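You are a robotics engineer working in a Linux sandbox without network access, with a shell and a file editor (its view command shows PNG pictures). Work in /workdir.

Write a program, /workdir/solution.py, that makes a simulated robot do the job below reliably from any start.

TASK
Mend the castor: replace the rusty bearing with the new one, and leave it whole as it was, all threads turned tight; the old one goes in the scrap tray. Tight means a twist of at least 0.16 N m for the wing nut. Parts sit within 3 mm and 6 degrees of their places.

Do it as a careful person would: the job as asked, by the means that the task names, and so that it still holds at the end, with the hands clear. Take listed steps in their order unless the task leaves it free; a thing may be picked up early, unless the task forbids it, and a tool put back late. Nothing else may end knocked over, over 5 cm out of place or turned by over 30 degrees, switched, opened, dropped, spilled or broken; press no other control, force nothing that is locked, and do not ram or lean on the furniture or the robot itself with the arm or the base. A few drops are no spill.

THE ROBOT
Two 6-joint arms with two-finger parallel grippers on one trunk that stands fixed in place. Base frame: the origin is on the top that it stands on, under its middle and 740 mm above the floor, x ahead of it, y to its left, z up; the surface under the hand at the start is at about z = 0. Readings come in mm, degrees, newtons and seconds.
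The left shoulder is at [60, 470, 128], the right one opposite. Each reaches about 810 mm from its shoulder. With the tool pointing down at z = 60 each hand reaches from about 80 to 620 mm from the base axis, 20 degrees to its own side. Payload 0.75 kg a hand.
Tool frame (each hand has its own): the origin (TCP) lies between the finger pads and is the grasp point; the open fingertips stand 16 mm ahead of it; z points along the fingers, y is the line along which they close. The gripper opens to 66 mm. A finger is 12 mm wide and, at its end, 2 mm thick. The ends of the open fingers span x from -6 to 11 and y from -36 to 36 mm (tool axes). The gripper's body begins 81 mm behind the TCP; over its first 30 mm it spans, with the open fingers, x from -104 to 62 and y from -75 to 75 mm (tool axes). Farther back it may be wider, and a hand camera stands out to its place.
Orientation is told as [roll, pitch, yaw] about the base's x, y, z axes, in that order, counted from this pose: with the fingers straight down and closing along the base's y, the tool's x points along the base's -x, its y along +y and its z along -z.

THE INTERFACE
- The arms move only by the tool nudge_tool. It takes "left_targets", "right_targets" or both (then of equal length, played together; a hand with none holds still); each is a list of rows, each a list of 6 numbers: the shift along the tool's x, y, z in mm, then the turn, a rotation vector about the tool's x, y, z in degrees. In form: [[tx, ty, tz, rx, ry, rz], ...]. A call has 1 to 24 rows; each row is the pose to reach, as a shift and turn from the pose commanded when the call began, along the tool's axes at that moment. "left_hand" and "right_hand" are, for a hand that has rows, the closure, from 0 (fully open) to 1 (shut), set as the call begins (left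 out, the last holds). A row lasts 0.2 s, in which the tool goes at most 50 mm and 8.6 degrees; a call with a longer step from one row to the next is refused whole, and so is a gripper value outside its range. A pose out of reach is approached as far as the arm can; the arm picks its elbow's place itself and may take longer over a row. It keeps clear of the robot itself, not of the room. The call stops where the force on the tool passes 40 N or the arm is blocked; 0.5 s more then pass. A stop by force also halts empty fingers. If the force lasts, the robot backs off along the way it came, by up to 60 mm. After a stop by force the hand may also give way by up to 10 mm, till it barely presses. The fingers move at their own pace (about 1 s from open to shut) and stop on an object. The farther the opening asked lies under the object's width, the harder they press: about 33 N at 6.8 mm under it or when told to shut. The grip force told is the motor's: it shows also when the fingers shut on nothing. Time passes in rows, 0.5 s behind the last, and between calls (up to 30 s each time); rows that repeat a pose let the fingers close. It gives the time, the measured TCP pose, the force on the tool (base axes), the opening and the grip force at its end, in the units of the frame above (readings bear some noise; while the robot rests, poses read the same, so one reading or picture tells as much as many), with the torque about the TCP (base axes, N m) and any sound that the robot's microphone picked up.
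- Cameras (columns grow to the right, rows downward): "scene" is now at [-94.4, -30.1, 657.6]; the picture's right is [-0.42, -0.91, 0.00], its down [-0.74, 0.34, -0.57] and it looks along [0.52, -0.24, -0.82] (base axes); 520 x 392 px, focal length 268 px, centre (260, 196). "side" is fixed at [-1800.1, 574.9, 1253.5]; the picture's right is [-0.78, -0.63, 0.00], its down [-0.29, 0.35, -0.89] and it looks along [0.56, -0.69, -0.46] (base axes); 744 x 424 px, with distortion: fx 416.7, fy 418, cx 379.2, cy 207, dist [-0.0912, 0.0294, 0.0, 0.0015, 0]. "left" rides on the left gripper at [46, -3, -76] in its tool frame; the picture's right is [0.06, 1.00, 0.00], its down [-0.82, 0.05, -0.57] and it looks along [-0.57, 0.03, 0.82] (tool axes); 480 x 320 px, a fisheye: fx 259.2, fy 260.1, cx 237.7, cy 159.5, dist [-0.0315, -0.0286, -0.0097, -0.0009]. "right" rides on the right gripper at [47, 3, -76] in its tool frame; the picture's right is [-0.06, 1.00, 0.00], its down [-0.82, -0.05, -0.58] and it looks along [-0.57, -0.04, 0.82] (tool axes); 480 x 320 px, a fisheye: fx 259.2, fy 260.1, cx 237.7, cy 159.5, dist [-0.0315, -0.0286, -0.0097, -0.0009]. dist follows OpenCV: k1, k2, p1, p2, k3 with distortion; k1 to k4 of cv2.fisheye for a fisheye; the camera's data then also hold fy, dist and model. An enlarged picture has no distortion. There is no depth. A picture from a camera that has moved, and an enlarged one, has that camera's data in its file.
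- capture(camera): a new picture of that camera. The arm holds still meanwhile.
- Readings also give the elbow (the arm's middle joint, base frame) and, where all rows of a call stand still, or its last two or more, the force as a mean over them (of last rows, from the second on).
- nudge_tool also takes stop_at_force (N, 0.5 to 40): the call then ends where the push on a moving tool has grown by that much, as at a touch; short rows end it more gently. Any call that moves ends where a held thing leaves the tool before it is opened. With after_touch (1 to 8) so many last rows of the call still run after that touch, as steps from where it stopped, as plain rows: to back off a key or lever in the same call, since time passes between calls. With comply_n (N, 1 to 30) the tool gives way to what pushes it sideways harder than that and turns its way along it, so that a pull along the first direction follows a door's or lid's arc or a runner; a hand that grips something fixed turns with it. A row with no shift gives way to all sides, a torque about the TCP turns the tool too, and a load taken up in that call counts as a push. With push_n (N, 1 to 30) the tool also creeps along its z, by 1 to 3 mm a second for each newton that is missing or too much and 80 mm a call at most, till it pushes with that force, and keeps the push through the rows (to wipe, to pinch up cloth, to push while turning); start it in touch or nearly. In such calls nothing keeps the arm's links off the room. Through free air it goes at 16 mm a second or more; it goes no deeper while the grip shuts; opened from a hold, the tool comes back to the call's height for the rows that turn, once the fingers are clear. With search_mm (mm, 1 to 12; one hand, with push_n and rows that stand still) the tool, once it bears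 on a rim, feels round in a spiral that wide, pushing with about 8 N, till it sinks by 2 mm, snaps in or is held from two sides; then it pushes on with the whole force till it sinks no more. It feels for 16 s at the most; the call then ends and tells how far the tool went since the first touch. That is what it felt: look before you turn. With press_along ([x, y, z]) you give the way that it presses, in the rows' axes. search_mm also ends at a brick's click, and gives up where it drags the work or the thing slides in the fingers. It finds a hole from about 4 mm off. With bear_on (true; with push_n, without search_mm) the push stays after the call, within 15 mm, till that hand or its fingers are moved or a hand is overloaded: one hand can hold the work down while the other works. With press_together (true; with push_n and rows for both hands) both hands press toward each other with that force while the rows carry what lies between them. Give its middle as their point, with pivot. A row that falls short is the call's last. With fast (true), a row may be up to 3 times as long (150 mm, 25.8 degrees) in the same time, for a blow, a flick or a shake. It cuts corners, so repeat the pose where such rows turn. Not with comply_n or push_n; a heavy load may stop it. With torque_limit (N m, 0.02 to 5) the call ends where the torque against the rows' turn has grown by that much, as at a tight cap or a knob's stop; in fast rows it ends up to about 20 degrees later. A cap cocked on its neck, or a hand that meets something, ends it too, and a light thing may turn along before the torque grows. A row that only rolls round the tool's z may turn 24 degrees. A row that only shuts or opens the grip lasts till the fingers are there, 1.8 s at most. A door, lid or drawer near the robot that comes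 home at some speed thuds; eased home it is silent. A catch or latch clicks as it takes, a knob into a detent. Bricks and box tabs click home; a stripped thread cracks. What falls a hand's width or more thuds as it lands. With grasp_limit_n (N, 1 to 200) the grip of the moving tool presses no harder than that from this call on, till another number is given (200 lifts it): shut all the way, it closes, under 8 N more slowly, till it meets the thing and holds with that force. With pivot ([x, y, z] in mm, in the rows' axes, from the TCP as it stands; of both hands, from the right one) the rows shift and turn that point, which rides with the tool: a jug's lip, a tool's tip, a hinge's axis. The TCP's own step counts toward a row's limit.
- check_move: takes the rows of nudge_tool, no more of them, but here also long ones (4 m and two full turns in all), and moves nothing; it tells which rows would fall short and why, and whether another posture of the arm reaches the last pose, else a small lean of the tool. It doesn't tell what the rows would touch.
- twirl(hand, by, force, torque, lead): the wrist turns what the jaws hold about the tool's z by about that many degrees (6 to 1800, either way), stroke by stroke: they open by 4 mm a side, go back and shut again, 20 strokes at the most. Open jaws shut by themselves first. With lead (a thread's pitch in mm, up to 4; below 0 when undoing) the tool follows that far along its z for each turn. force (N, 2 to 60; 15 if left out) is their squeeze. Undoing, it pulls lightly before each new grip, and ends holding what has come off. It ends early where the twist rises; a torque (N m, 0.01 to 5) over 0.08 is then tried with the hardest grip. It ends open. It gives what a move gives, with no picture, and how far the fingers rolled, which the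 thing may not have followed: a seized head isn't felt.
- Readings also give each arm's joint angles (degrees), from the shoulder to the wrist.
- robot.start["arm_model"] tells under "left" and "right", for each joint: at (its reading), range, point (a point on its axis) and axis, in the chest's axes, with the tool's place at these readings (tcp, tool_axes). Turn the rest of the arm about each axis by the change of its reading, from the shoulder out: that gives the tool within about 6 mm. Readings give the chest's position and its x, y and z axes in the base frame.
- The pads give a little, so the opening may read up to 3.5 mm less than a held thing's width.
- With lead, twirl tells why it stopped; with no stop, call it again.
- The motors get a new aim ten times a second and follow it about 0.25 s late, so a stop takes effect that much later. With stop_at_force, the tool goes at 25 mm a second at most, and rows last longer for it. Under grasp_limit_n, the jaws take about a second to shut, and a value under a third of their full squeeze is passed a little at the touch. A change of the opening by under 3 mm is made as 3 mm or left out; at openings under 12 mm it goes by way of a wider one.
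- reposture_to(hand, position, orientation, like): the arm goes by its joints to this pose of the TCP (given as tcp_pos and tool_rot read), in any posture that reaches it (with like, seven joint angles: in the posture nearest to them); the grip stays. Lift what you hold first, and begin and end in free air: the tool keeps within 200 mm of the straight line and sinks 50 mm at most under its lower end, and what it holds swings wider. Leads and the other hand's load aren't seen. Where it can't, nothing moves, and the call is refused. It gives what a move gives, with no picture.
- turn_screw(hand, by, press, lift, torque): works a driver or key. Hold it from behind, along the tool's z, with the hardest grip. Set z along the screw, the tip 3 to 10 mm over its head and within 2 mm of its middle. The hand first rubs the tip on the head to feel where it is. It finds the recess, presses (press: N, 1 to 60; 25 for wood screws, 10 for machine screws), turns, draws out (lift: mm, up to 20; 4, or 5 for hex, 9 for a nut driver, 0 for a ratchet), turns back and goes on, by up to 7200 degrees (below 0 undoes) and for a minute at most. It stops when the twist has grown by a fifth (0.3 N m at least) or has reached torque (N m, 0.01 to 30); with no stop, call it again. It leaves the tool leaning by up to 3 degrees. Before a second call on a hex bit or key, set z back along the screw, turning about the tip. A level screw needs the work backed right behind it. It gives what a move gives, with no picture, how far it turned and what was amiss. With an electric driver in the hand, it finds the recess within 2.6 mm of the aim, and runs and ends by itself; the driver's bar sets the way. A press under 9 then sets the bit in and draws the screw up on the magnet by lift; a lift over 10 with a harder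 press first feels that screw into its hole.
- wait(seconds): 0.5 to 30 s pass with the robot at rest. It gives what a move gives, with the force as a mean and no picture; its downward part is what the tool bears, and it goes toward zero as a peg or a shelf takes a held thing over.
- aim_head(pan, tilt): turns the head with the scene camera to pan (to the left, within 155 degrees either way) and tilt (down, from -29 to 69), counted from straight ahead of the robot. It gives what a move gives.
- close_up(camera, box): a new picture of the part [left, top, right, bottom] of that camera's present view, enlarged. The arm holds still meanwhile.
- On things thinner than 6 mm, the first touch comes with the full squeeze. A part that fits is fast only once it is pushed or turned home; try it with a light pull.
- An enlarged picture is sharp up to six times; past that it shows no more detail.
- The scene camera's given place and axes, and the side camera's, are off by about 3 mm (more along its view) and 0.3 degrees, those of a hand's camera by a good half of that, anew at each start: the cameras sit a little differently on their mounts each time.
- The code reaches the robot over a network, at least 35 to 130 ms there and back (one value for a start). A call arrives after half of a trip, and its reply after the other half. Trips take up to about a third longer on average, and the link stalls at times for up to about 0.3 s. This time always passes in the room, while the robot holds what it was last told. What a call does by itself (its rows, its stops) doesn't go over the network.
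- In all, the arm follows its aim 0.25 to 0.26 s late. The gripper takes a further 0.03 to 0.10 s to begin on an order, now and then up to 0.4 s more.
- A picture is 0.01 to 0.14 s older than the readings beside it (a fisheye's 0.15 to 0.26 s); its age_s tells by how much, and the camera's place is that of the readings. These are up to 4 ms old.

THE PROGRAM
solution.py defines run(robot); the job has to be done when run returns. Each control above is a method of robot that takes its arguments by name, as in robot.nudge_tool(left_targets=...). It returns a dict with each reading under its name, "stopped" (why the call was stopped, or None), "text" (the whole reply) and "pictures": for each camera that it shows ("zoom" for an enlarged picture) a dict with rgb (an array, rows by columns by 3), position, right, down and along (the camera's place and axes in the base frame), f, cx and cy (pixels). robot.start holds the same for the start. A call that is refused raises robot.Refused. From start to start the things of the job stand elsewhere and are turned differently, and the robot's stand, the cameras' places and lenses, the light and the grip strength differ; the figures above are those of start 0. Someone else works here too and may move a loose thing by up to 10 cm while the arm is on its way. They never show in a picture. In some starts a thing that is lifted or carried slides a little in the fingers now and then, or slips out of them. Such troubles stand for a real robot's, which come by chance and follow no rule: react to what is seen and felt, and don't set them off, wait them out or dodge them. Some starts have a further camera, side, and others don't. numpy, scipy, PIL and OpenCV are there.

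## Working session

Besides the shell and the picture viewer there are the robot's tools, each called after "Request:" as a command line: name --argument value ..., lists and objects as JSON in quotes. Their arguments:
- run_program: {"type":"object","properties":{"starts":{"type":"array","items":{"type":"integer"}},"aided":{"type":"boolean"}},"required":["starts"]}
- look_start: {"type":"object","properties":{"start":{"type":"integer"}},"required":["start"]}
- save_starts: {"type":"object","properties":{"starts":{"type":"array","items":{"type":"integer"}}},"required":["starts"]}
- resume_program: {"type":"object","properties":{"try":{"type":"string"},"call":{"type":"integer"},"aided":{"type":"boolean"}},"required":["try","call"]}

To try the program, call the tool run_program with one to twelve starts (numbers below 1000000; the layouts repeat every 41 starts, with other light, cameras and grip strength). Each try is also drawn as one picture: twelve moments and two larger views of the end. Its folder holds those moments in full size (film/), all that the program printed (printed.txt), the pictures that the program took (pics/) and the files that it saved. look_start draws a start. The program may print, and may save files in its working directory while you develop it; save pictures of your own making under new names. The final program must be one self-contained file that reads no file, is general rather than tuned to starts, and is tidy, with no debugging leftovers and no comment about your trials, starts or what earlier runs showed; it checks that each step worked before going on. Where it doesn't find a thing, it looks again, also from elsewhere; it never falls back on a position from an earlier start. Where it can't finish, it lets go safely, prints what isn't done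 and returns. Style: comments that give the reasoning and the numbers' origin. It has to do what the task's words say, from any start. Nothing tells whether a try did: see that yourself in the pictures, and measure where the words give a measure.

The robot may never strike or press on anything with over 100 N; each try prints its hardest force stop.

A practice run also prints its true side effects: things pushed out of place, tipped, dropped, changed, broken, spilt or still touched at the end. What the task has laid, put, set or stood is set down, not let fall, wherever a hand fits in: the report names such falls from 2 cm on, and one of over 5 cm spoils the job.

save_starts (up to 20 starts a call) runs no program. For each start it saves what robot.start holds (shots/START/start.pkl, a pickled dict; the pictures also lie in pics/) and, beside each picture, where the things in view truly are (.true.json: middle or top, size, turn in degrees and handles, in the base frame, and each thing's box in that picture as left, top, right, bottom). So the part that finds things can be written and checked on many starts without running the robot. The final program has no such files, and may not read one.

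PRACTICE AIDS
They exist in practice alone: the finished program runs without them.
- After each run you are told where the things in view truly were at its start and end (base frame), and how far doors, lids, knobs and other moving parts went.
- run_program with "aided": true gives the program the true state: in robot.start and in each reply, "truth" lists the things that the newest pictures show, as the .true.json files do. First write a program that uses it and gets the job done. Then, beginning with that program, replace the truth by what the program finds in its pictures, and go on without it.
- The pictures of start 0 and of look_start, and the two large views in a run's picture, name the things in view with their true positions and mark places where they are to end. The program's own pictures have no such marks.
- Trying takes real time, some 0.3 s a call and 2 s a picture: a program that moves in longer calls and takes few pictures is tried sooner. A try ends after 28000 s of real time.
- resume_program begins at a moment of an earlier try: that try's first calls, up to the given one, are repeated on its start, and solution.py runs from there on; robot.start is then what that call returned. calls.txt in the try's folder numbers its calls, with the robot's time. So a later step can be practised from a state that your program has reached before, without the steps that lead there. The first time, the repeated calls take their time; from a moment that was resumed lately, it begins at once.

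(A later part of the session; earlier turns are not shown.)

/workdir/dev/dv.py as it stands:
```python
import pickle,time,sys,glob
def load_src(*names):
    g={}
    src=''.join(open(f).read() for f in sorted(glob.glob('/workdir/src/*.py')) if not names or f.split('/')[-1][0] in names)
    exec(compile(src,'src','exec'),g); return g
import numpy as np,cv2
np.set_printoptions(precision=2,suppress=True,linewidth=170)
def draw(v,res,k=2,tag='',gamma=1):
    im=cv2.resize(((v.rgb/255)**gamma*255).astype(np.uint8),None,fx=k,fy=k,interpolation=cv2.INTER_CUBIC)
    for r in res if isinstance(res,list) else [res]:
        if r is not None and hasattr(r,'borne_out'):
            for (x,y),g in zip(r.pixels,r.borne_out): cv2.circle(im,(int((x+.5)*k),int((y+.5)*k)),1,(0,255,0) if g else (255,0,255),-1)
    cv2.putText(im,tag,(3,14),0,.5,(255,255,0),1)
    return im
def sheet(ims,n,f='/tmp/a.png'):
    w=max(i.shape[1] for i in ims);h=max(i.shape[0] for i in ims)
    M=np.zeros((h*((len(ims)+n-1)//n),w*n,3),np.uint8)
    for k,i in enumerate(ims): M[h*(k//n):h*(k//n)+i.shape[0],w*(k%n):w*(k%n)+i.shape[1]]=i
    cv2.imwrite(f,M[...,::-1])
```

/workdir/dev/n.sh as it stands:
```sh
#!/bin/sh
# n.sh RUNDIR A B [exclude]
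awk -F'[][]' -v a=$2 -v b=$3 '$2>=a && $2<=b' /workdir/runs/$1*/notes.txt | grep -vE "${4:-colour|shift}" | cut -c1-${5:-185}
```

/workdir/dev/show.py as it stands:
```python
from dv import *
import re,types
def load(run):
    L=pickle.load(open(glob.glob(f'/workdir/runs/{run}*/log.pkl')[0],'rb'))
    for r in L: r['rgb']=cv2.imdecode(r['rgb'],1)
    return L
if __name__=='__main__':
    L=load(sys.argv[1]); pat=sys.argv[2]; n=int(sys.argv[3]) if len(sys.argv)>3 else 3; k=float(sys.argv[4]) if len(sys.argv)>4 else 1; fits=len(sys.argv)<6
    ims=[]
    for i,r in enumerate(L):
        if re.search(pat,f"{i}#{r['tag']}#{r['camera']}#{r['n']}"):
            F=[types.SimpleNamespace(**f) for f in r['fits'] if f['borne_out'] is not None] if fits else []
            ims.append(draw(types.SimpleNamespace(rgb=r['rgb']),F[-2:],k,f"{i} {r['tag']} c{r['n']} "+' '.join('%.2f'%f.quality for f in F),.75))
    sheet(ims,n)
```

Request:
run_program --starts '[87,99,91,109,88,90,119,122,84,85]' --aided true

```text
start 87: the program ran to its end; ended at 1333 s after 732 calls; force stops 0; side effects: none; picture: runs/062_start87/film.png
truly, at the start (base frame, mm): new bearing middle [301.0, -219.0, 5.0], turned 149.0 degrees; top race middle [300.0, -30.0, 141.0], turned -90.0 degrees; dust cover middle [300.0, -30.0, 151.0], turned -90.0 degrees; red bumper middle [300.0, -30.0, 168.0], turned -90.0 degrees; thick washer middle [300.0, -30.0, 190.0], turned -90.0 degrees; wing nut middle [300.0, -30.0, 206.0], turned -90.0 degrees; rusty bearing middle [300.0, -30.0, 133.0], turned -90.0 degrees; castor scrap top [128.0, -183.0, 4.0], turned -123.0 degrees; figure nine tile middle [270.0, 485.0, 29.0], turned -90.0 degrees; figure one tile middle [355.0, 485.0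, 29.0], turned -90.0 degrees; letter o tile middle [270.0, 415.0, 29.0], turned -90.0 degrees; letter i tile middle [270.0, 555.0, 29.0], turned -90.0 degrees; letter y tile middle [185.0, 485.0, 29.0], turned -90.0 degrees; tile stand middle [270.0, 485.0, 8.0], turned -90.0 degrees; rupee tile middle [185.0, 415.0, 29.0], turned -90.0 degrees; leaflet middle [502.0, -413.0, 133.0], turned -91.0 degrees
truly, at the end (base frame, mm): new bearing middle [300.0, -29.0, 133.0], turned 169.0 degrees; top race middle [300.0, -29.0, 141.0], turned -95.0 degrees; dust cover middle [300.0, -30.0, 151.0], turned -96.0 degrees; steel sleeve middle [300.0, -29.0, 172.0], turned -89.0 degrees; red bumper middle [300.0, -29.0, 168.0], turned -68.0 degrees; thick washer middle [300.0, -31.0, 190.0], turned -80.0 degrees; wing nut middle [217.0, -51.0, 11.0], turned 146.0 degrees; rusty bearing middle [122.0, -182.0, 9.0], turned -26.0 degrees; castor scrap top [121.0, -180.0, 4.0], turned -123.0 degrees; letter o tile middle [270.0, 415.0, 29.0], turned -90.0 degrees; rupee tile middle [185.0, 415.0, 29.0], turned -90.0 degrees; figure nine tile middle [270.0, 485.0, 29.0], turned -90.0 degrees; letter y tile middle [185.0, 485.0, 29.0], turned -90.0 degrees; tile stand middle [270.0, 485.0, 8.0], turned -90.0 degrees; figure one tile middle [355.0, 485.0, 29.0], turned -90.0 degrees; letter i tile middle [270.0, 555.0, 29.0], turned -90.0 degrees
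Putting the wing nut on the castor: the wing nut has left the fingers
Putting the wing nut on the castor: no hand can get at the wing nut
Putting the wing nut on the castor: stopped in row 1 (right hand): the held thing left the tool; the commanded pose is now the measured one
Putting the wing nut on the castor: the wing nut has moved
Putting the wing nut on the castor: the fingers are 14 mm apart on the wing nut
Putting the wing nut on the castor: the wing nut has moved
Putting the wing nut on the castor: no hand can get at the wing nut
Putting the wing nut on the castor: no hand can get at the wing nut
Putting the wing nut on the castor: no hand can get at the wing nut
Putting the wing nut on the castor: no hand can get at the wing nut
Putting the wing nut on the castor: no hand can get at the wing nut
Putting the wing nut on the castor: no hand can get at the wing nut
Putting the wing nut on the castor: no hand can get at the wing nut
Putting the wing nut on the castor: no hand can get at the wing nut
Given up: Putting the wing nut on the castor: no hand can get at the wing nut.
Not done: putting the wing nut on the castor and tightening it
left [('wing nut', 'on the castor')] calls 732 pics 190 real 1571 cpu 185

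start 99: the program ran to its end; ended at 1163 s after 718 calls; force stops 0; side effects: none; picture: runs/062_start99/film.png
truly, at the start (base frame, mm): new bearing middle [275.0, -222.0, 5.0], turned 163.0 degrees; top race middle [350.0, -30.0, 141.0], turned -90.0 degrees; dust cover middle [350.0, -30.0, 151.0], turned -90.0 degrees; red bumper middle [350.0, -30.0, 168.0], turned -90.0 degrees; thick washer middle [350.0, -30.0, 190.0], turned -90.0 degrees; wing nut middle [350.0, -30.0, 206.0], turned -90.0 degrees; rusty bearing middle [350.0, -30.0, 133.0], turned -90.0 degrees; castor scrap top [330.0, -330.0, 4.0], turned -90.0 degrees; figure nine tile middle [320.0, 485.0, 29.0], turned -90.0 degrees; letter o tile middle [320.0, 415.0, 29.0], turned -90.0 degrees; letter y tile middle [235.0, 485.0, 29.0], turned -90.0 degrees; letter i tile middle [320.0, 555.0, 29.0], turned -90.0 degrees; rupee tile middle [235.0, 415.0, 29.0], turned -90.0 degrees; figure one tile middle [405.0, 485.0, 29.0], turned -90.0 degrees; letter p tile middle [235.0, 555.0, 29.0], turned -90.0 degrees; tile stand middle [320.0, 485.0, 8.0], turned -90.0 degrees
truly, at the end (base frame, mm): new bearing middle [350.0, -29.0, 133.0], turned 133.0 degrees; top race middle [350.0, -30.0, 141.0], turned -86.0 degrees; dust cover middle [350.0, -30.0, 151.0], turned -103.0 degrees; red bumper middle [349.0, -30.0, 168.0], turned -88.0 degrees; thick washer middle [350.0, -30.0, 190.0], turned -90.0 degrees; wing nut middle [350.0, -30.0, 206.0], turned 51.0 degrees; rusty bearing middle [327.0, -331.0, 9.0], turned -24.0 degrees; castor scrap top [325.0, -326.0, 4.0], turned -90.0 degrees; rupee tile middle [235.0, 415.0, 29.0], turned -90.0 degrees; letter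 o tile middle [320.0, 415.0, 29.0], turned -90.0 degrees; letter y tile middle [235.0, 485.0, 29.0], turned -90.0 degrees; figure nine tile middle [320.0, 485.0, 29.0], turned -90.0 degrees; scrap tray middle [325.0, -326.0, 14.0], turned -90.0 degrees; tile stand middle [320.0, 485.0, 8.0], turned -90.0 degrees; letter p tile middle [235.0, 555.0, 29.0], turned -90.0 degrees; letter i tile middle [320.0, 555.0, 29.0], turned -90.0 degrees
The castor is mended, and the rusty bearing lies in the scrap tray.
left [] calls 718 pics 128 real 1282 cpu 54

start 91: the program ran to its end; ended at 1584 s after 798 calls; force stops 1, the hardest at 40 N; side effects: none; picture: runs/062_start91/film.png
truly, at the start (base frame, mm): new bearing middle [246.0, 31.0, 5.0], turned 128.0 degrees; top race middle [400.0, 70.0, 141.0], turned -90.0 degrees; dust cover middle [400.0, 70.0, 151.0], turned -90.0 degrees; red bumper middle [400.0, 70.0, 168.0], turned -90.0 degrees; thick washer middle [400.0, 70.0, 190.0], turned -90.0 degrees; wing nut middle [400.0, 70.0, 206.0], turned -90.0 degrees; rusty bearing middle [400.0, 70.0, 133.0], turned -90.0 degrees; castor scrap top [287.0, -211.0, 4.0], turned 179.0 degrees; rupee tile middle [285.0, 515.0, 29.0], turned -90.0 degrees; letter o tile middle [370.0, 515.0, 29.0], turned -90.0 degrees; letter y tile middle [285.0, 585.0, 29.0], turned -90.0 degrees; figure nine tile middle [370.0, 585.0, 29.0], turned -90.0 degrees; tile stand middle [370.0, 585.0, 8.0], turned -90.0 degrees; letter p tile middle [285.0, 655.0, 29.0], turned -90.0 degrees; figure one tile middle [455.0, 585.0, 29.0], turned -90.0 degrees; letter i tile middle [370.0, 655.0, 29.0], turned -90.0 degrees
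truly, at the end (base frame, mm): new bearing middle [400.0, 69.0, 133.0], turned 142.0 degrees; top race middle [400.0, 70.0, 141.0], turned -92.0 degrees; dust cover middle [402.0, 67.0, 212.0], turned -109.0 degrees; steel sleeve middle [186.0, 149.0, 15.0], turned -113.0 degrees; red bumper middle [469.0, 266.0, 11.0], turned -69.0 degrees; thick washer middle [287.0, 162.0, 3.0], turned -94.0 degrees; wing nut middle [393.0, 210.0, 12.0], turned 141.0 degrees; rusty bearing middle [283.0, -211.0, 9.0], turned 37.0 degrees; castor scrap top [287.0, -211.0, 4.0], turned 179.0 degrees; rupee tile middle [285.0, 515.0, 29.0], turned -90.0 degrees; letter o tile middle [370.0, 515.0, 29.0], turned -90.0 degrees; letter y tile middle [285.0, 585.0, 29.0], turned -90.0 degrees; scrap tray middle [287.0, -211.0, 14.0], turned 179.0 degrees; figure nine tile middle [370.0, 585.0, 29.0], turned -90.0 degrees; tile stand middle [370.0, 585.0, 8.0], turned -90.0 degrees; letter p tile middle [285.0, 655.0, 29.0], turned -90.0 degrees
Putting the dust cover on the castor: the dust cover isn't on the stem
Putting the dust cover on the castor: the dust cover isn't on the stem
Putting the dust cover on the castor: the dust cover isn't on the stem
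Putting the dust cover on the castor: the dust cover isn't on the stem
Putting the dust cover on the castor: the dust cover isn't where it lay
Putting the dust cover on the castor: the dust cover isn't on the stem
Putting the dust cover on the castor: the dust cover isn't on the stem
Putting the dust cover on the castor: the dust cover isn't on the stem
Putting the dust cover on the castor: the dust cover isn't on the stem
Putting the dust cover on the castor: the dust cover isn't on the stem
Given up: the dust cover is nowhere to be seen.
Not done: putting the dust cover on the castor
Not done: putting the steel sleeve on the castor
Not done: putting the red bumper on the castor
Not done: putting the thick washer on the castor
Not done: putting the wing nut on the castor and tightening it
left [('dust cover', 'on the castor')] calls 798 pics 287 real 1725 cpu 323

start 109: the program ran to its end; ended at 1354 s after 766 calls; force stops 0; side effects: none; picture: runs/062_start109/film.png
truly, at the start (base frame, mm): new bearing middle [264.0, -87.0, 5.0], turned -35.0 degrees; top race middle [350.0, 20.0, 141.0], turned -90.0 degrees; dust cover middle [350.0, 20.0, 151.0], turned -90.0 degrees; steel sleeve middle [350.0, 20.0, 172.0], turned -90.0 degrees; red bumper middle [350.0, 20.0, 168.0], turned -90.0 degrees; thick washer middle [350.0, 20.0, 190.0], turned -90.0 degrees; wing nut middle [350.0, 20.0, 206.0], turned -90.0 degrees; rusty bearing middle [350.0, 20.0, 133.0], turned -90.0 degrees; castor scrap top [216.0, -242.0, 4.0], turned -173.0 degrees; letter o tile middle [320.0, 465.0, 29.0], turned -90.0 degrees; rupee tile middle [235.0, 465.0, 29.0], turned -90.0 degrees; figure nine tile middle [320.0, 535.0, 29.0], turned -90.0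 degrees; letter y tile middle [235.0, 535.0, 29.0], turned -90.0 degrees; figure one tile middle [405.0, 535.0, 29.0], turned -90.0 degrees; letter i tile middle [320.0, 605.0, 29.0], turned -90.0 degrees; tile stand middle [320.0, 535.0, 8.0], turned -90.0 degrees
truly, at the end (base frame, mm): new bearing middle [350.0, 19.0, 133.0], turned -15.0 degrees; top race middle [350.0, 20.0, 141.0], turned -83.0 degrees; dust cover middle [351.0, 20.0, 151.0], turned -90.0 degrees; steel sleeve middle [350.0, 19.0, 172.0], turned -81.0 degrees; red bumper middle [350.0, 20.0, 168.0], turned -71.0 degrees; thick washer middle [350.0, 21.0, 190.0], turned -96.0 degrees; wing nut middle [350.0, 20.0, 206.0], turned -59.0 degrees; rusty bearing middle [220.0, -241.0, 9.0], turned 56.0 degrees; castor scrap top [217.0, -241.0, 4.0], turned -173.0 degrees; rupee tile middle [235.0, 465.0, 29.0], turned -90.0 degrees; letter o tile middle [320.0, 465.0, 29.0], turned -90.0 degrees; letter y tile middle [235.0, 535.0, 29.0], turned -90.0 degrees; figure nine tile middle [320.0, 535.0, 29.0], turned -90.0 degrees; scrap tray middle [217.0, -241.0, 14.0], turned -173.0 degrees; tile stand middle [320.0, 535.0, 8.0], turned -90.0 degrees; figure one tile middle [405.0, 535.0, 29.0], turned -90.0 degrees
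Putting the new bearing on the castor: the new bearing has moved
Putting the red bumper on the castor: the castor doesn't look as it should
Putting the wing nut on the castor: the fingers are 17 mm apart on the wing nut
The castor is mended, and the rusty bearing lies in the scrap tray.
left [] calls 766 pics 145 real 1689 cpu 66

start 88: the program ran to its end; ended at 1090 s after 653 calls; force stops 0; side effects: none; picture: runs/062_start88/film.png
truly, at the start (base frame, mm): new bearing middle [217.0, 66.0, 5.0], turned 87.0 degrees; top race middle [350.0, 70.0, 141.0], turned -90.0 degrees; dust cover middle [350.0, 70.0, 151.0], turned -90.0 degrees; red bumper middle [350.0, 70.0, 168.0], turned -90.0 degrees; thick washer middle [350.0, 70.0, 190.0], turned -90.0 degrees; wing nut middle [350.0, 70.0, 206.0], turned -90.0 degrees; rusty bearing middle [350.0, 70.0, 133.0], turned -90.0 degrees; castor scrap top [198.0, -42.0, 4.0], turned 97.0 degrees; green pump head middle [277.0, -660.0, 14.0], turned -90.0 degrees; pump spring middle [410.0, -705.0, 34.0], turned -90.0 degrees; leaflet middle [530.0, -251.0, 133.0], turned -110.0 degrees; screw collar middle [290.0, -745.0, 14.0], turned -90.0 degrees; draining block middle [410.0, -735.0, 20.0], turned -90.0 degrees; pump plunger middle [410.0, -760.0, 41.0], turned -90.0 degrees; letter o tile middle [320.0, 515.0, 29.0], turned -90.0 degrees
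truly, at the end (base frame, mm): new bearing middle [350.0, 69.0, 133.0], turned 102.0 degrees; dust cover middle [350.0, 71.0, 151.0], turned -91.0 degrees; red bumper middle [350.0, 71.0, 168.0], turned -92.0 degrees; thick washer middle [349.0, 70.0, 190.0], turned -85.0 degrees; wing nut middle [350.0, 70.0, 206.0], turned -54.0 degrees; rusty bearing middle [196.0, -42.0, 9.0], turned -176.0 degrees; castor scrap top [192.0, -44.0, 4.0], turned 96.0 degrees; rupee tile middle [235.0, 515.0, 29.0], turned -90.0 degrees; letter o tile middle [320.0, 515.0, 29.0], turned -90.0 degrees; letter y tile middle [235.0, 585.0, 29.0], turned -90.0 degrees; figure nine tile middle [320.0, 585.0, 29.0], turned -90.0 degrees; tile stand middle [320.0, 585.0, 8.0], turned -90.0 degrees; leaflet middle [530.0, -251.0, 133.0], turned -110.0 degrees; figure one tile middle [405.0, 585.0, 29.0], turned -90.0 degrees; letter p tile middle [235.0, 655.0, 29.0], turned -90.0 degrees; letter i tile middle [320.0, 655.0, 29.0], turned -90.0 degrees
The castor is mended, and the rusty bearing lies in the scrap tray.
left [] calls 653 pics 123 real 1306 cpu 47

start 90: the program ran to its end; ended at 1085 s after 687 calls; force stops 0; side effects: none; picture: runs/062_start90/film.png
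truly, at the start (base frame, mm): new bearing middle [231.0, 91.0, 5.0], turned -177.0 degrees; top race middle [350.0, 70.0, 141.0], turned -90.0 degrees; dust cover middle [350.0, 70.0, 151.0], turned -90.0 degrees; red bumper middle [350.0, 70.0, 168.0], turned -90.0 degrees; thick washer middle [350.0, 70.0, 190.0], turned -90.0 degrees; wing nut middle [350.0, 70.0, 206.0], turned -90.0 degrees; rusty bearing middle [350.0, 70.0, 133.0], turned -90.0 degrees; castor scrap top [330.0, -230.0, 4.0], turned -90.0 degrees; valve ball middle [410.0, -650.0, 44.0], turned -90.0 degrees; green pump head middle [277.0, -660.0, 14.0], turned -90.0 degrees; leaflet middle [551.0, -301.0, 133.0], turned -101.0 degrees; pump spring middle [410.0, -705.0, 34.0], turned -90.0 degrees; scrap tray middle [330.0, -230.0, 14.0], turned -90.0 degrees; screw collar middle [290.0, -745.0, 14.0], turned -90.0 degrees; draining block middle [410.0, -735.0, 20.0], turned -90.0 degrees; pump plunger middle [410.0, -760.0, 41.0], turned -90.0 degrees
truly, at the end (base frame, mm): new bearing middle [350.0, 70.0, 133.0], turned -165.0 degrees; top race middle [350.0, 70.0, 141.0], turned -85.0 degrees; dust cover middle [350.0, 70.0, 151.0], turned -84.0 degrees; red bumper middle [349.0, 70.0, 168.0], turned -91.0 degrees; thick washer middle [349.0, 70.0, 190.0], turned -95.0 degrees; wing nut middle [350.0, 70.0, 206.0], turned 117.0 degrees; rusty bearing middle [321.0, -226.0, 9.0], turned -149.0 degrees; castor scrap top [324.0, -229.0, 4.0], turned -90.0 degrees; rupee tile middle [235.0, 515.0, 29.0], turned -90.0 degrees; letter o tile middle [320.0, 515.0, 29.0], turned -90.0 degrees; letter y tile middle [235.0, 585.0, 29.0], turned -90.0 degrees; figure nine tile middle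 [320.0, 585.0, 29.0], turned -90.0 degrees; scrap tray middle [324.0, -229.0, 14.0], turned -90.0 degrees; tile stand middle [320.0, 585.0, 8.0], turned -90.0 degrees; figure one tile middle [405.0, 585.0, 29.0], turned -90.0 degrees; letter p tile middle [235.0, 655.0, 29.0], turned -90.0 degrees
The castor is mended, and the rusty bearing lies in the scrap tray.
left [] calls 687 pics 128 real 1181 cpu 55

start 119: the program ran to its end; ended at 759 s after 473 calls; force stops 0; side effects: none; picture: runs/062_start119/film.png
truly, at the start (base frame, mm): new bearing middle [462.0, 69.0, 5.0], turned -108.0 degrees; top race middle [350.0, 70.0, 141.0], turned -90.0 degrees; dust cover middle [350.0, 70.0, 151.0], turned -90.0 degrees; red bumper middle [350.0, 70.0, 168.0], turned -90.0 degrees; thick washer middle [350.0, 70.0, 190.0], turned -90.0 degrees; wing nut middle [350.0, 70.0, 206.0], turned -90.0 degrees; rusty bearing middle [350.0, 70.0, 133.0], turned -90.0 degrees; castor scrap top [330.0, -230.0, 4.0], turned -90.0 degrees; valve ball middle [410.0, -650.0, 44.0], turned -90.0 degrees; green pump head middle [277.0, -660.0, 14.0], turned -90.0 degrees; pump spring middle [410.0, -705.0, 34.0], turned -90.0 degrees; scrap tray middle [330.0, -230.0, 14.0], turned -90.0 degrees; leaflet middle [564.0, -254.0, 133.0], turned -84.0 degrees; screw collar middle [290.0, -745.0, 14.0], turned -90.0 degrees; draining block middle [410.0, -735.0, 20.0], turned -90.0 degrees; pump plunger middle [410.0, -760.0, 41.0], turned -90.0 degrees
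truly, at the end (base frame, mm): new bearing middle [462.0, 69.0, 5.0], turned -108.0 degrees; top race middle [458.0, 271.0, 4.0], turned -66.0 degrees; dust cover middle [143.0, 33.0, 6.0], turned -130.0 degrees; steel sleeve middle [158.0, 140.0, 15.0], turned -93.0 degrees; red bumper middle [276.0, 197.0, 11.0], turned -86.0 degrees; thick washer middle [219.0, 80.0, 3.0], turned -101.0 degrees; wing nut middle [382.0, 198.0, 12.0], turned 167.0 degrees; rusty bearing middle [350.0, 70.0, 163.0], turned -168.0 degrees; castor scrap top [330.0, -230.0, 4.0], turned -90.0 degrees; rupee tile middle [235.0, 515.0, 29.0], turned -90.0 degrees; letter o tile middle [320.0, 515.0, 29.0], turned -90.0 degrees; scrap tray middle [330.0, -230.0, 14.0], turned -90.0 degrees; letter y tile middle [235.0, 585.0, 29.0], turned -90.0 degrees; figure nine tile middle [320.0, 585.0, 29.0], turned -90.0 degrees; tile stand middle [320.0, 585.0, 8.0], turned -90.0 degrees; figure one tile middle [405.0, 585.0, 29.0], turned -90.0 degrees
Putting the rusty bearing in the scrap tray: the rusty bearing has left the fingers
Putting the rusty bearing in the scrap tray: the castor doesn't look as it should
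Putting the rusty bearing in the scrap tray: the fingers are 46 mm apart on the rusty bearing
Putting the rusty bearing in the scrap tray: the castor doesn't look as it should
Putting the rusty bearing in the scrap tray: the rusty bearing has left the fingers
Putting the rusty bearing in the scrap tray: the castor doesn't look as it should
Putting the rusty bearing in the scrap tray: the castor doesn't look as it should
Putting the rusty bearing in the scrap tray: the castor doesn't look as it should
Putting the rusty bearing in the scrap tray: the castor doesn't look as it should
Putting the rusty bearing in the scrap tray: the fingers are 47 mm apart on the rusty bearing
Putting the rusty bearing in the scrap tray: the castor doesn't look as it should
Putting the rusty bearing in the scrap tray: the castor doesn't look as it should
Putting the rusty bearing in the scrap tray: the fingers are 46 mm apart on the rusty bearing
Putting the rusty bearing in the scrap tray: the fingers are 46 mm apart on the rusty bearing
Given up: Putting the rusty bearing in the scrap tray: the fingers are 46 mm apart on the rusty bearing.
Not done: putting the rusty bearing in the scrap tray
Not done: putting the new bearing on the castor
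Not done: putting the top race on the castor
Not done: putting the dust cover on the castor
Not done: putting the steel sleeve on the castor
Not done: putting the red bumper on the castor
Not done: putting the thick washer on the castor
Not done: putting the wing nut on the castor and tightening it
left [('rusty bearing', 'in the scrap tray')] calls 473 pics 83 real 816 cpu 84

start 122: the program ran to its end; ended at 822 s after 445 calls; force stops 0; side effects: none; picture: runs/062_start122/film.png
truly, at the start (base frame, mm): new bearing middle [48.0, -116.0, 5.0], turned 149.0 degrees; top race middle [300.0, 20.0, 141.0], turned -90.0 degrees; dust cover middle [300.0, 20.0, 151.0], turned -90.0 degrees; red bumper middle [300.0, 20.0, 168.0], turned -90.0 degrees; thick washer middle [300.0, 20.0, 190.0], turned -90.0 degrees; wing nut middle [300.0, 20.0, 206.0], turned -90.0 degrees; rusty bearing middle [300.0, 20.0, 133.0], turned -90.0 degrees; castor scrap top [280.0, -280.0, 4.0], turned -90.0 degrees; letter o tile middle [270.0, 465.0, 29.0], turned -90.0 degrees; figure nine tile middle [270.0, 535.0, 29.0], turned -90.0 degrees; figure one tile middle [355.0, 535.0, 29.0], turned -90.0 degrees; rupee tile middle [185.0, 465.0, 29.0], turned -90.0 degrees; letter y tile middle [185.0, 535.0, 29.0], turned -90.0 degrees; letter i tile middle [270.0, 605.0, 29.0], turned -90.0 degrees; leaflet middle [505.0, -167.0, 133.0], turned -85.0 degrees; tile stand middle [270.0, 535.0, 8.0], turned -90.0 degrees
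truly, at the end (base frame, mm): new bearing middle [301.0, 18.0, 211.0], turned -112.0 degrees; top race middle [345.0, 235.0, 4.0], turned -64.0 degrees; dust cover middle [90.0, 102.0, 6.0], turned -110.0 degrees; steel sleeve middle [404.0, 176.0, 15.0], turned -66.0 degrees; red bumper middle [196.0, 130.0, 11.0], turned -100.0 degrees; thick washer middle [164.0, 25.0, 3.0], turned -109.0 degrees; wing nut middle [303.0, 150.0, 12.0], turned 135.0 degrees; rusty bearing middle [278.0, -279.0, 9.0], turned -160.0 degrees; castor scrap top [280.0, -280.0, 4.0], turned -90.0 degrees; letter o tile middle [270.0, 465.0, 29.0], turned -90.0 degrees; rupee tile middle [185.0, 465.0, 29.0], turned -90.0 degrees; scrap tray middle [280.0, -280.0, 14.0], turned -90.0 degrees; figure nine tile middle [270.0, 535.0, 29.0], turned -90.0 degrees; letter y tile middle [185.0, 535.0, 29.0], turned -90.0 degrees; tile stand middle [270.0, 535.0, 8.0], turned -90.0 degrees; figure one tile middle [355.0, 535.0, 29.0], turned -90.0 degrees
Putting the new bearing on the castor: the new bearing isn't on the stem
Putting the new bearing on the castor: the new bearing isn't on the stem
Putting the new bearing on the castor: the new bearing isn't on the stem
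Putting the new bearing on the castor: the new bearing isn't on the stem
Putting the new bearing on the castor: the new bearing isn't on the stem
Putting the new bearing on the castor: the new bearing isn't on the stem
Given up: the new bearing is nowhere to be seen.
Not done: putting the new bearing on the castor
Not done: putting the top race on the castor
Not done: putting the dust cover on the castor
Not done: putting the steel sleeve on the castor
Not done: putting the red bumper on the castor
Not done: putting the thick washer on the castor
Not done: putting the wing nut on the castor and tightening it
left [('new bearing', 'on the castor')] calls 445 pics 105 real 860 cpu 79

start 84: the program ran to its end; ended at 1160 s after 699 calls; force stops 0; side effects: none; picture: runs/062_start84/film.png
truly, at the start (base frame, mm): new bearing middle [378.0, -104.0, 5.0], turned 12.0 degrees; top race middle [350.0, 70.0, 141.0], turned -90.0 degrees; dust cover middle [350.0, 70.0, 151.0], turned -90.0 degrees; steel sleeve middle [350.0, 70.0, 172.0], turned -90.0 degrees; red bumper middle [350.0, 70.0, 168.0], turned -90.0 degrees; thick washer middle [350.0, 70.0, 190.0], turned -90.0 degrees; wing nut middle [350.0, 70.0, 206.0], turned -90.0 degrees; rusty bearing middle [350.0, 70.0, 133.0], turned -90.0 degrees; castor scrap top [232.0, -83.0, 4.0], turned 68.0 degrees; letter o tile middle [320.0, 515.0, 29.0], turned -90.0 degrees; rupee tile middle [235.0, 515.0, 29.0], turned -90.0 degrees; figure nine tile middle [320.0, 585.0, 29.0], turned -90.0 degrees; letter y tile middle [235.0, 585.0, 29.0], turned -90.0 degrees; figure one tile middle [405.0, 585.0, 29.0], turned -90.0 degrees; tile stand middle [320.0, 585.0, 8.0], turned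 -90.0 degrees; letter i tile middle [320.0, 655.0, 29.0], turned -90.0 degrees
truly, at the end (base frame, mm): new bearing middle [351.0, 70.0, 133.0], turned 142.0 degrees; top race middle [349.0, 70.0, 141.0], turned -91.0 degrees; dust cover middle [350.0, 70.0, 151.0], turned -73.0 degrees; red bumper middle [349.0, 71.0, 168.0], turned -92.0 degrees; thick washer middle [349.0, 70.0, 190.0], turned -89.0 degrees; wing nut middle [350.0, 70.0, 206.0], turned 126.0 degrees; rusty bearing middle [228.0, -78.0, 9.0], turned 158.0 degrees; castor scrap top [226.0, -78.0, 4.0], turned 67.0 degrees; rupee tile middle [235.0, 515.0, 29.0], turned -90.0 degrees; letter o tile middle [320.0, 515.0, 29.0], turned -90.0 degrees; letter y tile middle [235.0, 585.0, 29.0], turned -90.0 degrees; figure nine tile middle [320.0, 585.0, 29.0], turned -90.0 degrees; tile stand middle [320.0, 585.0, 8.0], turned -90.0 degrees; figure one tile middle [405.0, 585.0, 29.0], turned -90.0 degrees; letter p tile middle [235.0, 655.0, 29.0], turned -90.0 degrees; letter i tile middle [320.0, 655.0, 29.0], turned -90.0 degrees
The castor is mended, and the rusty bearing lies in the scrap tray.
left [] calls 699 pics 123 real 1232 cpu 43

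start 85: the program ran to its end; ended at 1188 s after 695 calls; force stops 0; side effects: none; picture: runs/062_start85/film.png
truly, at the start (base frame, mm): new bearing middle [170.0, -10.0, 5.0], turned 173.0 degrees; top race middle [350.0, 70.0, 141.0], turned -90.0 degrees; dust cover middle [350.0, 70.0, 151.0], turned -90.0 degrees; steel sleeve middle [350.0, 70.0, 172.0], turned -90.0 degrees; red bumper middle [350.0, 70.0, 168.0], turned -90.0 degrees; thick washer middle [350.0, 70.0, 190.0], turned -90.0 degrees; wing nut middle [350.0, 70.0, 206.0], turned -90.0 degrees; rusty bearing middle [350.0, 70.0, 133.0], turned -90.0 degrees; castor scrap top [293.0, -207.0, 4.0], turned 140.0 degrees; letter o tile middle [320.0, 515.0, 29.0], turned -90.0 degrees; rupee tile middle [235.0, 515.0, 29.0], turned -90.0 degrees; figure nine tile middle [320.0, 585.0, 29.0], turned -90.0 degrees; letter y tile middle [235.0, 585.0, 29.0], turned -90.0 degrees; figure one tile middle [405.0, 585.0, 29.0], turned -90.0 degrees; tile stand middle [320.0, 585.0, 8.0], turned -90.0 degrees; letter i tile middle [320.0, 655.0, 29.0], turned -90.0 degrees
truly, at the end (base frame, mm): new bearing middle [350.0, 69.0, 133.0], turned -157.0 degrees; top race middle [350.0, 70.0, 141.0], turned -91.0 degrees; dust cover middle [350.0, 70.0, 151.0], turned -91.0 degrees; steel sleeve middle [350.0, 70.0, 172.0], turned -73.0 degrees; red bumper middle [350.0, 70.0, 168.0], turned -83.0 degrees; thick washer middle [350.0, 71.0, 190.0], turned -87.0 degrees; wing nut middle [350.0, 70.0, 206.0], turned -56.0 degrees; rusty bearing middle [291.0, -203.0, 9.0], turned 81.0 degrees; castor scrap top [293.0, -207.0, 4.0], turned 140.0 degrees; rupee tile middle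 [235.0, 515.0, 29.0], turned -90.0 degrees; letter o tile middle [320.0, 515.0, 29.0], turned -90.0 degrees; letter y tile middle [235.0, 585.0, 29.0], turned -90.0 degrees; figure nine tile middle [320.0, 585.0, 29.0], turned -90.0 degrees; scrap tray middle [293.0, -207.0, 14.0], turned 140.0 degrees; tile stand middle [320.0, 585.0, 8.0], turned -90.0 degrees; figure one tile middle [405.0, 585.0, 29.0], turned -90.0 degrees
Putting the red bumper on the castor: the red bumper isn't where it lay
The castor is mended, and the rusty bearing lies in the scrap tray.
left [] calls 695 pics 128 real 1378 cpu 49
```

```bash
cd /workdir; n=$(grep -m1 "MISHAP" runs/062_start122/notes.txt | awk -F'[][]' '{print $2}'); dev/n.sh 062_start122 $((n-18)) $((n)) 'colour|shift|trim' 175 | head -40; echo; n=$(grep -m1 "MISHAP" runs/062_start91/notes.txt | awk -F'[][]' '{print $2}'); dev/n.sh 062_start91 $((n-16)) $((n)) 'colour|shift|trim' 175 | head -36
```

```text
[319]   fit 60 check_load<sight new bearing q 0.93 moved [-0.5 -0.3 -0.1 -0.4  0.1  0. ] p [299.8  20.5 216.9] tilt 0.9 TRUE [299.0, 19.0, 220.0] 215.00 -99.00 1
[319]   fit 60 sight<poise Turned q 0.74 moved [ 0.1  0.2 -0.  -0.1 -0.1 -0. ] p [301.3  20.8  -0. ] tilt 0.1
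[324]   fit 61 check_load<sight new bearing q 0.94 moved [ 0.4  0.2  0.4  0.  -0.1 -0. ] p [301.9  20.8 219.7] tilt 0.8 TRUE [301.0, 19.0, 223.0] 218.00 -99.00 1
[324]   fit 61 sight<poise Turned q 0.70 moved [ 0.1 -0.1  0.  -0.1 -0.1  0. ] p [301.5  20.5   0. ] tilt 0.2
[325]     l line<thread_on 7 tip [302.1  20.9 214.6] F [ 2. -3.  8.] Tz 0.10 gap 50.70 j7 -3 
[326] STOP stopped in row 2 (left hand): it sank and bears again, or is held from two sides; the commanded pose is now the measured one
[326]     l press<thread_on 2 tip [304.7  18.1 208.8] F [-1. -2. -2.] Tz 0.04 gap 49.50 j7 -5 14
[327] STOP stopped in row 1 (left hand): the force on the tool changed by as much as was asked; the commanded pose now lies on the row's line, as far along as the tool got
[327]     l relax<thread_on 1 tip [304.8  18.1 208.8] F [-2.  2. -2.] Tz 0.07 gap 49.50 j7 -5 
[328]   fit 62 check_load<sight new bearing q 0.28 moved [ 1.6  2.2 -3.1  1.3  0.1  0.1] p [306.4  20.5 202. ] tilt 3.6 TRUE [301.0, 18.0, 211.0] 189.00 -112.00 29
[328]   fit 62 sight<thread_on Turned q 0.83 moved [ 1.7  1.3  0.  -0.4 -0.3  0. ] p [303.5  21.    0. ] tilt 0.4
[329]     l press<force_along 14 tip [303.4  16.7 208.8] F [-2.  1.  7.] Tz 0.01 gap 49.50 j7 -5 4
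[330]     l press<force_along 14 tip [303.6  16.8 208.8] F [-2.  5. 12.] Tz -0.04 gap 49.50 j7 -5 10
[331]     l press<force_along 14 tip [304.   16.8 208.3] F [-6. 10. 16.] Tz 0.00 gap 49.50 j7 -6 16
[332]     l press<put_on 6 tip [303.8  16.5 208.3] F [-3. 10.  8.] Tz -0.02 gap 49.50 j7 -6 3
[333] STOP stopped in row 1 (left hand): the force on the tool changed by as much as was asked; the commanded pose now lies on the row's line, as far along as the tool got
[333]     l relax<put_on 1 tip [303.8  16.6 208.4] F [-1. -0. -4.] Tz 0.03 gap 49.50 j7 -6 
[334]     l open<let_go 1 tip [303.9  17.2 208. ] F [-1.  3. -2.] Tz -0.05 gap 65.90 j7 -6 
[335]     l line<let_go 7 tip [303.9  16.5 234.6] F [ 1. -2. -5.] Tz -0.05 gap 65.90 j7 -5 
[336]   fit 63 sight<gauge Turned q 0.62 moved [-0.7 -0.1  0.6  0.3  0.1  0. ] p [300.1  21.4   0.6] tilt 0.3
[336]   fit 63 sight<gauge Turned q 0.63 moved [-1.2  1.2  1.9 -0.3  0.   0. ] p [299.8  21.3   1.9] tilt 0.3
[336]   fit 63 sight<gauge Turned q 0.65 moved [-0.2  0.3  0.3 -0.1 -0.   0. ] p [299.7  21.2   2.2] tilt 0.4
[336]   fit 63 sight<gauge Turned q 0.84 moved [ 1.9 -6.7 -5.8  2.7  0.6 -0. ] p [301.3  21.6  -5.6] tilt 2.8
[336]   fit 63 sight<gauge Turned q 0.89 moved [ 0.2 -0.4 -0.3  0.3  0.1  0. ] p [301.2  21.9  -5.9] tilt 3.0
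[336] !! MISHAP the new bearing isn't on the stem gauge<let_go<put_on<advance

[457]   fit 83 check_load<sight dust cover q 0.92 moved [ 0.1 -0.1  0.  -0.1  0.   0. ] p [401.6  68.4 219.3] tilt 1.2 TRUE [402.0, 67.0, 224.0] 217.00 -90.00 1
[457]   fit 83 sight<poise Turned q 0.81 moved [ 0.1  0.1 -0.   0.1  0.1 -0. ] p [400.5  70.4  -0. ] tilt 0.1
[458]     l line<thread_on 7 tip [402.3  66.4 212. ] F [ 4. -4.  8.] Tz -0.06 gap 56.20 j7 -0 
[459]     l press<thread_on 2 tip [402.6  67.  208.6] F [-2.  2. 17.] Tz -0.09 gap 55.40 j7 -1 6
[460] STOP stopped in row 1 (left hand): the force on the tool changed by as much as was asked; the commanded pose now lies on the row's line, as far along as the tool got
[460]     l relax<thread_on 1 tip [402.3  67.5 209.6] F [-7.  8. -9.] Tz -0.04 gap 55.40 j7 -1 
[461]   fit 84 check_load<sight dust cover q 0.09 moved [-0.4 -1.2  1.1  0.7  0.8  0. ] p [401.7  66.4 207.9] tilt 0.6 TRUE [402.0, 66.0, 213.0] 181.00 -107.00 41
[461]   fit 84 sight<thread_on Turned q 0.80 moved [-0.1 -0.1 -0.   0.2  0.2 -0. ] p [400.   70.4  -0. ] tilt 0.3
[462]     l press<force_along 14 tip [402.3  67.8 208.6] F [-6.  7.  0.] Tz -0.02 gap 55.40 j7 -1 4
[463]     l press<force_along 14 tip [402.4  67.9 208.6] F [ 1. -1. 16.] Tz 0.00 gap 55.40 j7 -1 10
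[464]     l press<force_along 14 tip [402.6  67.9 208.6] F [-2.  1. 20.] Tz 0.08 gap 55.20 j7 -1 16
[465]     l press<put_on 6 tip [402.5  67.8 208.5] F [-6.  6. 10.] Tz 0.04 gap 55.20 j7 -1 3
[466] STOP stopped in row 1 (left hand): the force on the tool changed by as much as was asked; the commanded pose now lies on the row's line, as far along as the tool got
[466]     l relax<put_on 1 tip [402.5  67.8 208.8] F [-5.  6. -7.] Tz -0.02 gap 55.20 j7 -1 
[467]     l open<let_go 1 tip [402.3  68.3 208.7] F [-3.  4. -2.] Tz -0.08 gap 66.00 j7 -1 
[468]     l line<let_go 7 tip [402.3  68.  237.1] F [-9. 11. -6.] Tz -0.09 gap 66.00 j7 -0 
[469]   fit 85 sight<gauge Turned q 0.72 moved [-0.  -0.1 -0.2  0.2 -0.   0. ] p [400.6  70.3  -0.2] tilt 0.2
[469] !! MISHAP the dust cover isn't on the stem gauge<let_go<put_on<advance
```

```bash
cd /workdir/dev; python - <<'EOF'
from show import *
ims=[]
for run,idx in (('062_start122',(61,62,63,64)),('062_start91',(83,84,85,86))):
    L=load(run)
    for i in idx:
        r=L[i]; F=[types.SimpleNamespace(**f) for f in r['fits'] if f['borne_out'] is not None]
        ims.append(draw(types.SimpleNamespace(rgb=r['rgb']),F[:2] if i==idx[0] else [],0.8,f"{i} c{r['n']}",.75))
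sheet(ims,4)
EOF
```

```text
(no output)
```

View /tmp/a.png

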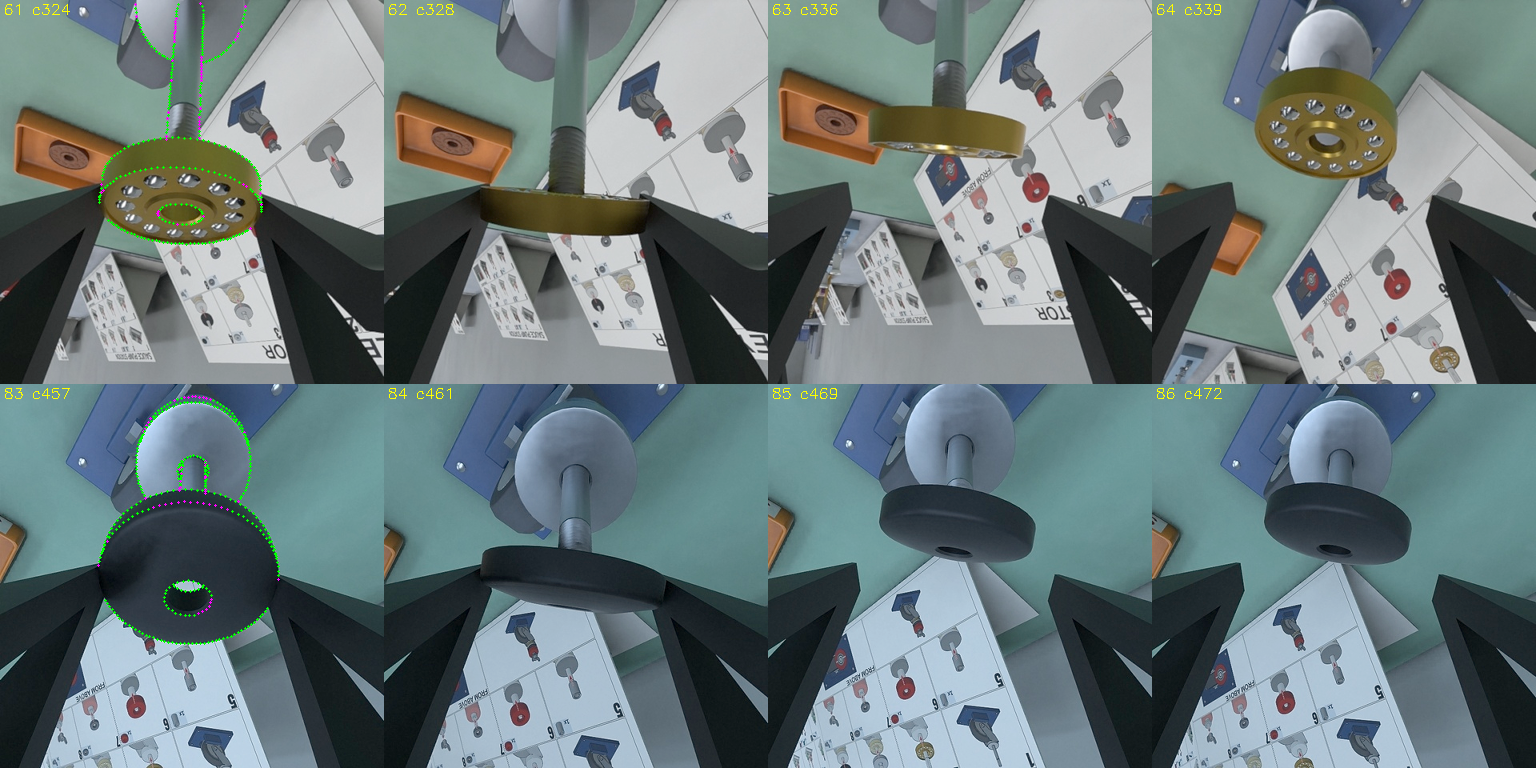

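```bash
cd /workdir; n=$(grep -m1 "MISHAP" runs/062_start119/notes.txt | awk -F'[][]' '{print $2}'); dev/n.sh 062_start119 $((n-14)) $((n+48)) 'colour|shift|trim' 165 | awk -F'[][]' '{ if ($0 ~ /fit/) { c[$2]++; if (c[$2]<=2) print } else print }' | head -70
```

```text
[281]     l line<reach 6 tip [359.3  66.1 141.2] F [  6. -12.   2.] Tz -0.02 gap 65.70 j7 73 
[283]   fit 54 sight<grip_on_stem Turned q 0.52 moved [ 0.3 -1.3  1.1 -0.1 -0.9  0. ] p [354.1  66.4   1.2] tilt 0.9
[283]   fit 54 sight<grip_on_stem Turned q 0.67 moved [-1.4 -1.5  4.1 -0.3 -0.6 -0. ] p [351.7  65.5   4.2] tilt 0.7
[287]     l line<reach 5 tip [359.7  64.8 119.2] F [ 0. -3.  3.] Tz -0.02 gap 65.70 j7 76 
[289]     l take<grip_on_stem 1 tip [360.5  66.5 117.3] F [ 1. -6.  4.] Tz 0.11 gap 47.70 j7 76 
[290]     l line<draw_off 4 tip [360.   66.9 118.2] F [  3.   2. -24.] Tz 0.07 gap 47.70 j7 76 
[291]     l press<force_along 14 tip [359.8  66.9 118.4] F [  3.   2. -22.] Tz -0.02 gap 47.70 j7 75 14
[292]     l press<force_along 14 tip [359.2  67.3 121.1] F [  5.  -4. -28.] Tz 0.02 gap 48.20 j7 74 20
[293]     l press<force_along 14 tip [358.8  67.9 129.1] F [  8.  -6. -31.] Tz -0.01 gap 48.30 j7 73 26
[294]     l press<force_along 14 tip [359.1  68.5 138.3] F [  8.  -7. -32.] Tz -0.02 gap 48.30 j7 71 26
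[295] STOP stopped in row 14 (left hand): the held thing left the tool; the commanded pose is now the measured one
[295] !! MISHAP the rusty bearing has left the fingers press<force_along<draw_off<advance
[295]     l press<force_along 14 tip [360.4  67.7 186. ] F [ 4. -7.  4.] Tz -0.20 gap 10.90 j7 70 26
[296]     l open<withdraw 1 tip [359.6  69.8 185.2] F [ 2. -5.  2.] Tz 0.11 gap 65.70 j7 70 
[297]     l roll<withdraw 3 tip [361.   73.5 185.2] F [ 0.  1. -1.] Tz 0.03 gap 65.70 j7 17 
[298]     l line<withdraw 7 tip [350.5  68.6 241.5] F [-9. 11. -8.] Tz 0.11 gap 65.70 j7 1 
[298] == STEP rusty bearing lost -> in the scrap tray t 473 cpu 30
[299]   fit 55 sight<gauge Turned q 0.74 moved [-3.4  2.6 -0.6 -1.5 -0.1  0. ] p [348.1  66.4  -0.6] tilt 1.5
[299]   fit 55 gauge<find_again rusty bearing q 0.51 moved [ 0.4  0.1  0.6 -0.  -0.  -0. ] p [351.8  68.  128.6] tilt 0.1 TRUE [350.0, 71.0, 159.0] 150.00 -93.00 6
[299] == STEP rusty bearing stem -> in the scrap tray t 473 cpu 32
[302]   fit 56 sight<gauge Turned q 0.78 moved [ 1.9  1.4 -0.3  0.1 -0.8 -0. ] p [355.6  69.6  -0.3] tilt 0.8
[302]   fit 56 gauge<grip_on_stem rusty bearing q 0.94 moved [-0.5  0.8 -1.5 -1.9  5.6 -0. ] p [350.5  68.6 150.1] tilt 5.9 TRUE [350.0, 71.0, 159.0] 150.00 -93.00 6
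[303]     l line<move_on_stem 5 tip [350.6  69.  223.1] F [ 1. -1.  4.] Tz -0.08 gap 65.70 j7 21 
[304]     l line<move_on_stem 5 tip [350.3  69.5 199. ] F [ 2. -0.  4.] Tz -0.13 gap 65.70 j7 41 
[305]     l line<move_on_stem 5 tip [348.9  70.4 170.9] F [-6. 12. -4.] Tz -0.14 gap 65.70 j7 60 
[306]     l line<reach 6 tip [358.3  66.9 163.8] F [  6. -12.   1.] Tz -0.06 gap 65.70 j7 74 
[308]   fit 57 sight<grip_on_stem Turned q 0.39 moved [ 1.7 -5.9  1.2  1.1 -0.2  0. ] p [353.8  65.    1.2] tilt 1.1
[308]   fit 57 sight<grip_on_stem Turned q 0.51 moved [ 1.   0.2 -0.2  0.1  0.1  0. ] p [358.2  64.3   1.9] tilt 1.0
[308] !! MISHAP the castor doesn't look as it should sight<grip_on_stem<advance<persist
[309]     l roll<withdraw 3 tip [355.3  66.1 170.5] F [ 0. -7. -2.] Tz 0.07 gap 65.80 j7 20 
[310]     l line<withdraw 8 tip [354.8  73.3 242.8] F [-8. 10. -8.] Tz 0.08 gap 65.70 j7 2 
[310] == STEP rusty bearing stem -> in the scrap tray t 494 cpu 36
[313]   fit 58 sight<gauge Turned q 0.82 moved [ 0.  -0.4 -0.3 -0.  -0.  -0. ] p [351.5  67.5  -0.3] tilt 0.0
[313]   fit 58 gauge<grip_on_stem rusty bearing q 0.92 moved [-0.4  1.   0.3  0.9  5.2  0. ] p [350.6  69.  150.4] tilt 5.3 TRUE [350.0, 71.0, 159.0] 152.00 -100.00 
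[314]     l line<move_on_stem 5 tip [352.3  67.1 222.4] F [ 1. -1.  4.] Tz -0.11 gap 65.70 j7 21 
[315]     l line<move_on_stem 5 tip [352.2  67.5 197.3] F [ 1. -1.  4.] Tz -0.13 gap 65.70 j7 41 
[316]     l line<move_on_stem 5 tip [351.9  69.  170.7] F [-6. 12. -4.] Tz -0.11 gap 65.70 j7 60 
[317]     l line<reach 5 tip [359.4  68.1 165.8] F [  7. -12.   2.] Tz -0.03 gap 65.70 j7 74 
[319]   fit 59 sight<grip_on_stem Turned q 0.29 moved [ 2.8 -5.8  0.3  0.7 -0.   0. ] p [354.3  64.    0.3] tilt 0.7
[319]   fit 59 sight<grip_on_stem Turned q 0.56 moved [ 6.9 -5.8  2.   1.2  1.   0. ] p [355.6  65.5   2.1] tilt 1.6
[320]     l line<reach 3 tip [356.1  68.3 167.9] F [-5. 11. -3.] Tz 0.07 gap 65.70 j7 71 
[322]     l line<reach 5 tip [359.   69.6 142.3] F [ 1. -1.  4.] Tz -0.01 gap 65.70 j7 73 
[326]     l take<grip_on_stem 1 tip [357.7  68.3 137.9] F [-2.  3. -0.] Tz -0.04 gap 46.10 j7 73 
[326] !! MISHAP the fingers are 46 mm apart on the rusty bearing take<grip_on_stem<advance<persist
[327]     l open<withdraw 1 tip [357.8  69.9 138.3] F [-5.  8. -2.] Tz -0.09 gap 65.90 j7 73 
[328]     l roll<withdraw 3 tip [358.2  64.4 141.9] F [-1.  0. -2.] Tz 0.21 gap 65.90 j7 21 
[329]     l line<withdraw 10 tip [353.3  72.7 240.4] F [-9.  9. -7.] Tz 0.10 gap 65.90 j7 -0 
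[329] == STEP rusty bearing stem -> in the scrap tray t 522 cpu 41
[331]   fit 60 sight<gauge Turned q 0.64 moved [-5.7  4.2  0.  -0.2 -0.1  0. ] p [346.   71.6   0. ] tilt 0.2
[331]   fit 60 sight<gauge Turned q 0.65 moved [-5.9  4.5  0.1 -0.7 -0.4  0. ] p [346.6  70.6   0.1] tilt 0.8
[332]     l line<move_on_stem 5 tip [364.3  61.8 220.4] F [ 1. -1.  4.] Tz -0.09 gap 65.90 j7 19 
[333]     l line<move_on_stem 5 tip [365.7  60.7 187.5] F [ 2. -0.  4.] Tz -0.10 gap 65.90 j7 39 
[334]     l line<move_on_stem 5 tip [365.8  60.3 151.8] F [-5. 10. -2.] Tz -0.07 gap 65.90 j7 58 
[335]     l line<reach 6 tip [357.3  65.8 158.6] F [  7. -13.   2.] Tz -0.02 gap 65.90 j7 73 
[337]   fit 61 sight<grip_on_stem Turned q 0.35 moved [ 3.  -5.7  0.7  0.7  0.2 -0. ] p [353.7  64.1   0.7] tilt 0.7
[337] !! MISHAP the castor doesn't look as it should sight<grip_on_stem<advance<persist
[338]     l roll<withdraw 3 tip [355.4  67.3 169.3] F [  4. -13.   1.] Tz 0.13 gap 65.90 j7 20 
[339]     l line<withdraw 8 tip [352.8  71.3 244. ] F [-8. 10. -6.] Tz 0.14 gap 65.90 j7 1 
[339] == STEP rusty bearing stem -> in the scrap tray t 540 cpu 46
[340]   fit 62 sight<gauge Turned q 0.78 moved [-1.  -1.6  0.1 -0.2  0.3  0. ] p [349.6  65.9   0.1] tilt 0.4
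[340]   fit 62 gauge<grip_on_stem rusty bearing q 0.93 moved [-0.4  1.3  0.9  2.1  6.   0. ] p [350.6  69.4 151.8] tilt 6.4 TRUE [350.0, 71.0, 159.0] 152.00 -115.00 
[341]     l line<move_on_stem 5 tip [357.7  74.9 222.6] F [1. 0. 3.] Tz -0.10 gap 65.90 j7 21 
[342]     l line<move_on_stem 5 tip [356.2  74.8 196.7] F [-1.  2.  2.] Tz -0.09 gap 65.90 j7 41 
[343]     l line<move_on_stem 5 tip [356.   74.7 169.5] F [-7. 13. -4.] Tz -0.15 gap 65.90 j7 60 
```

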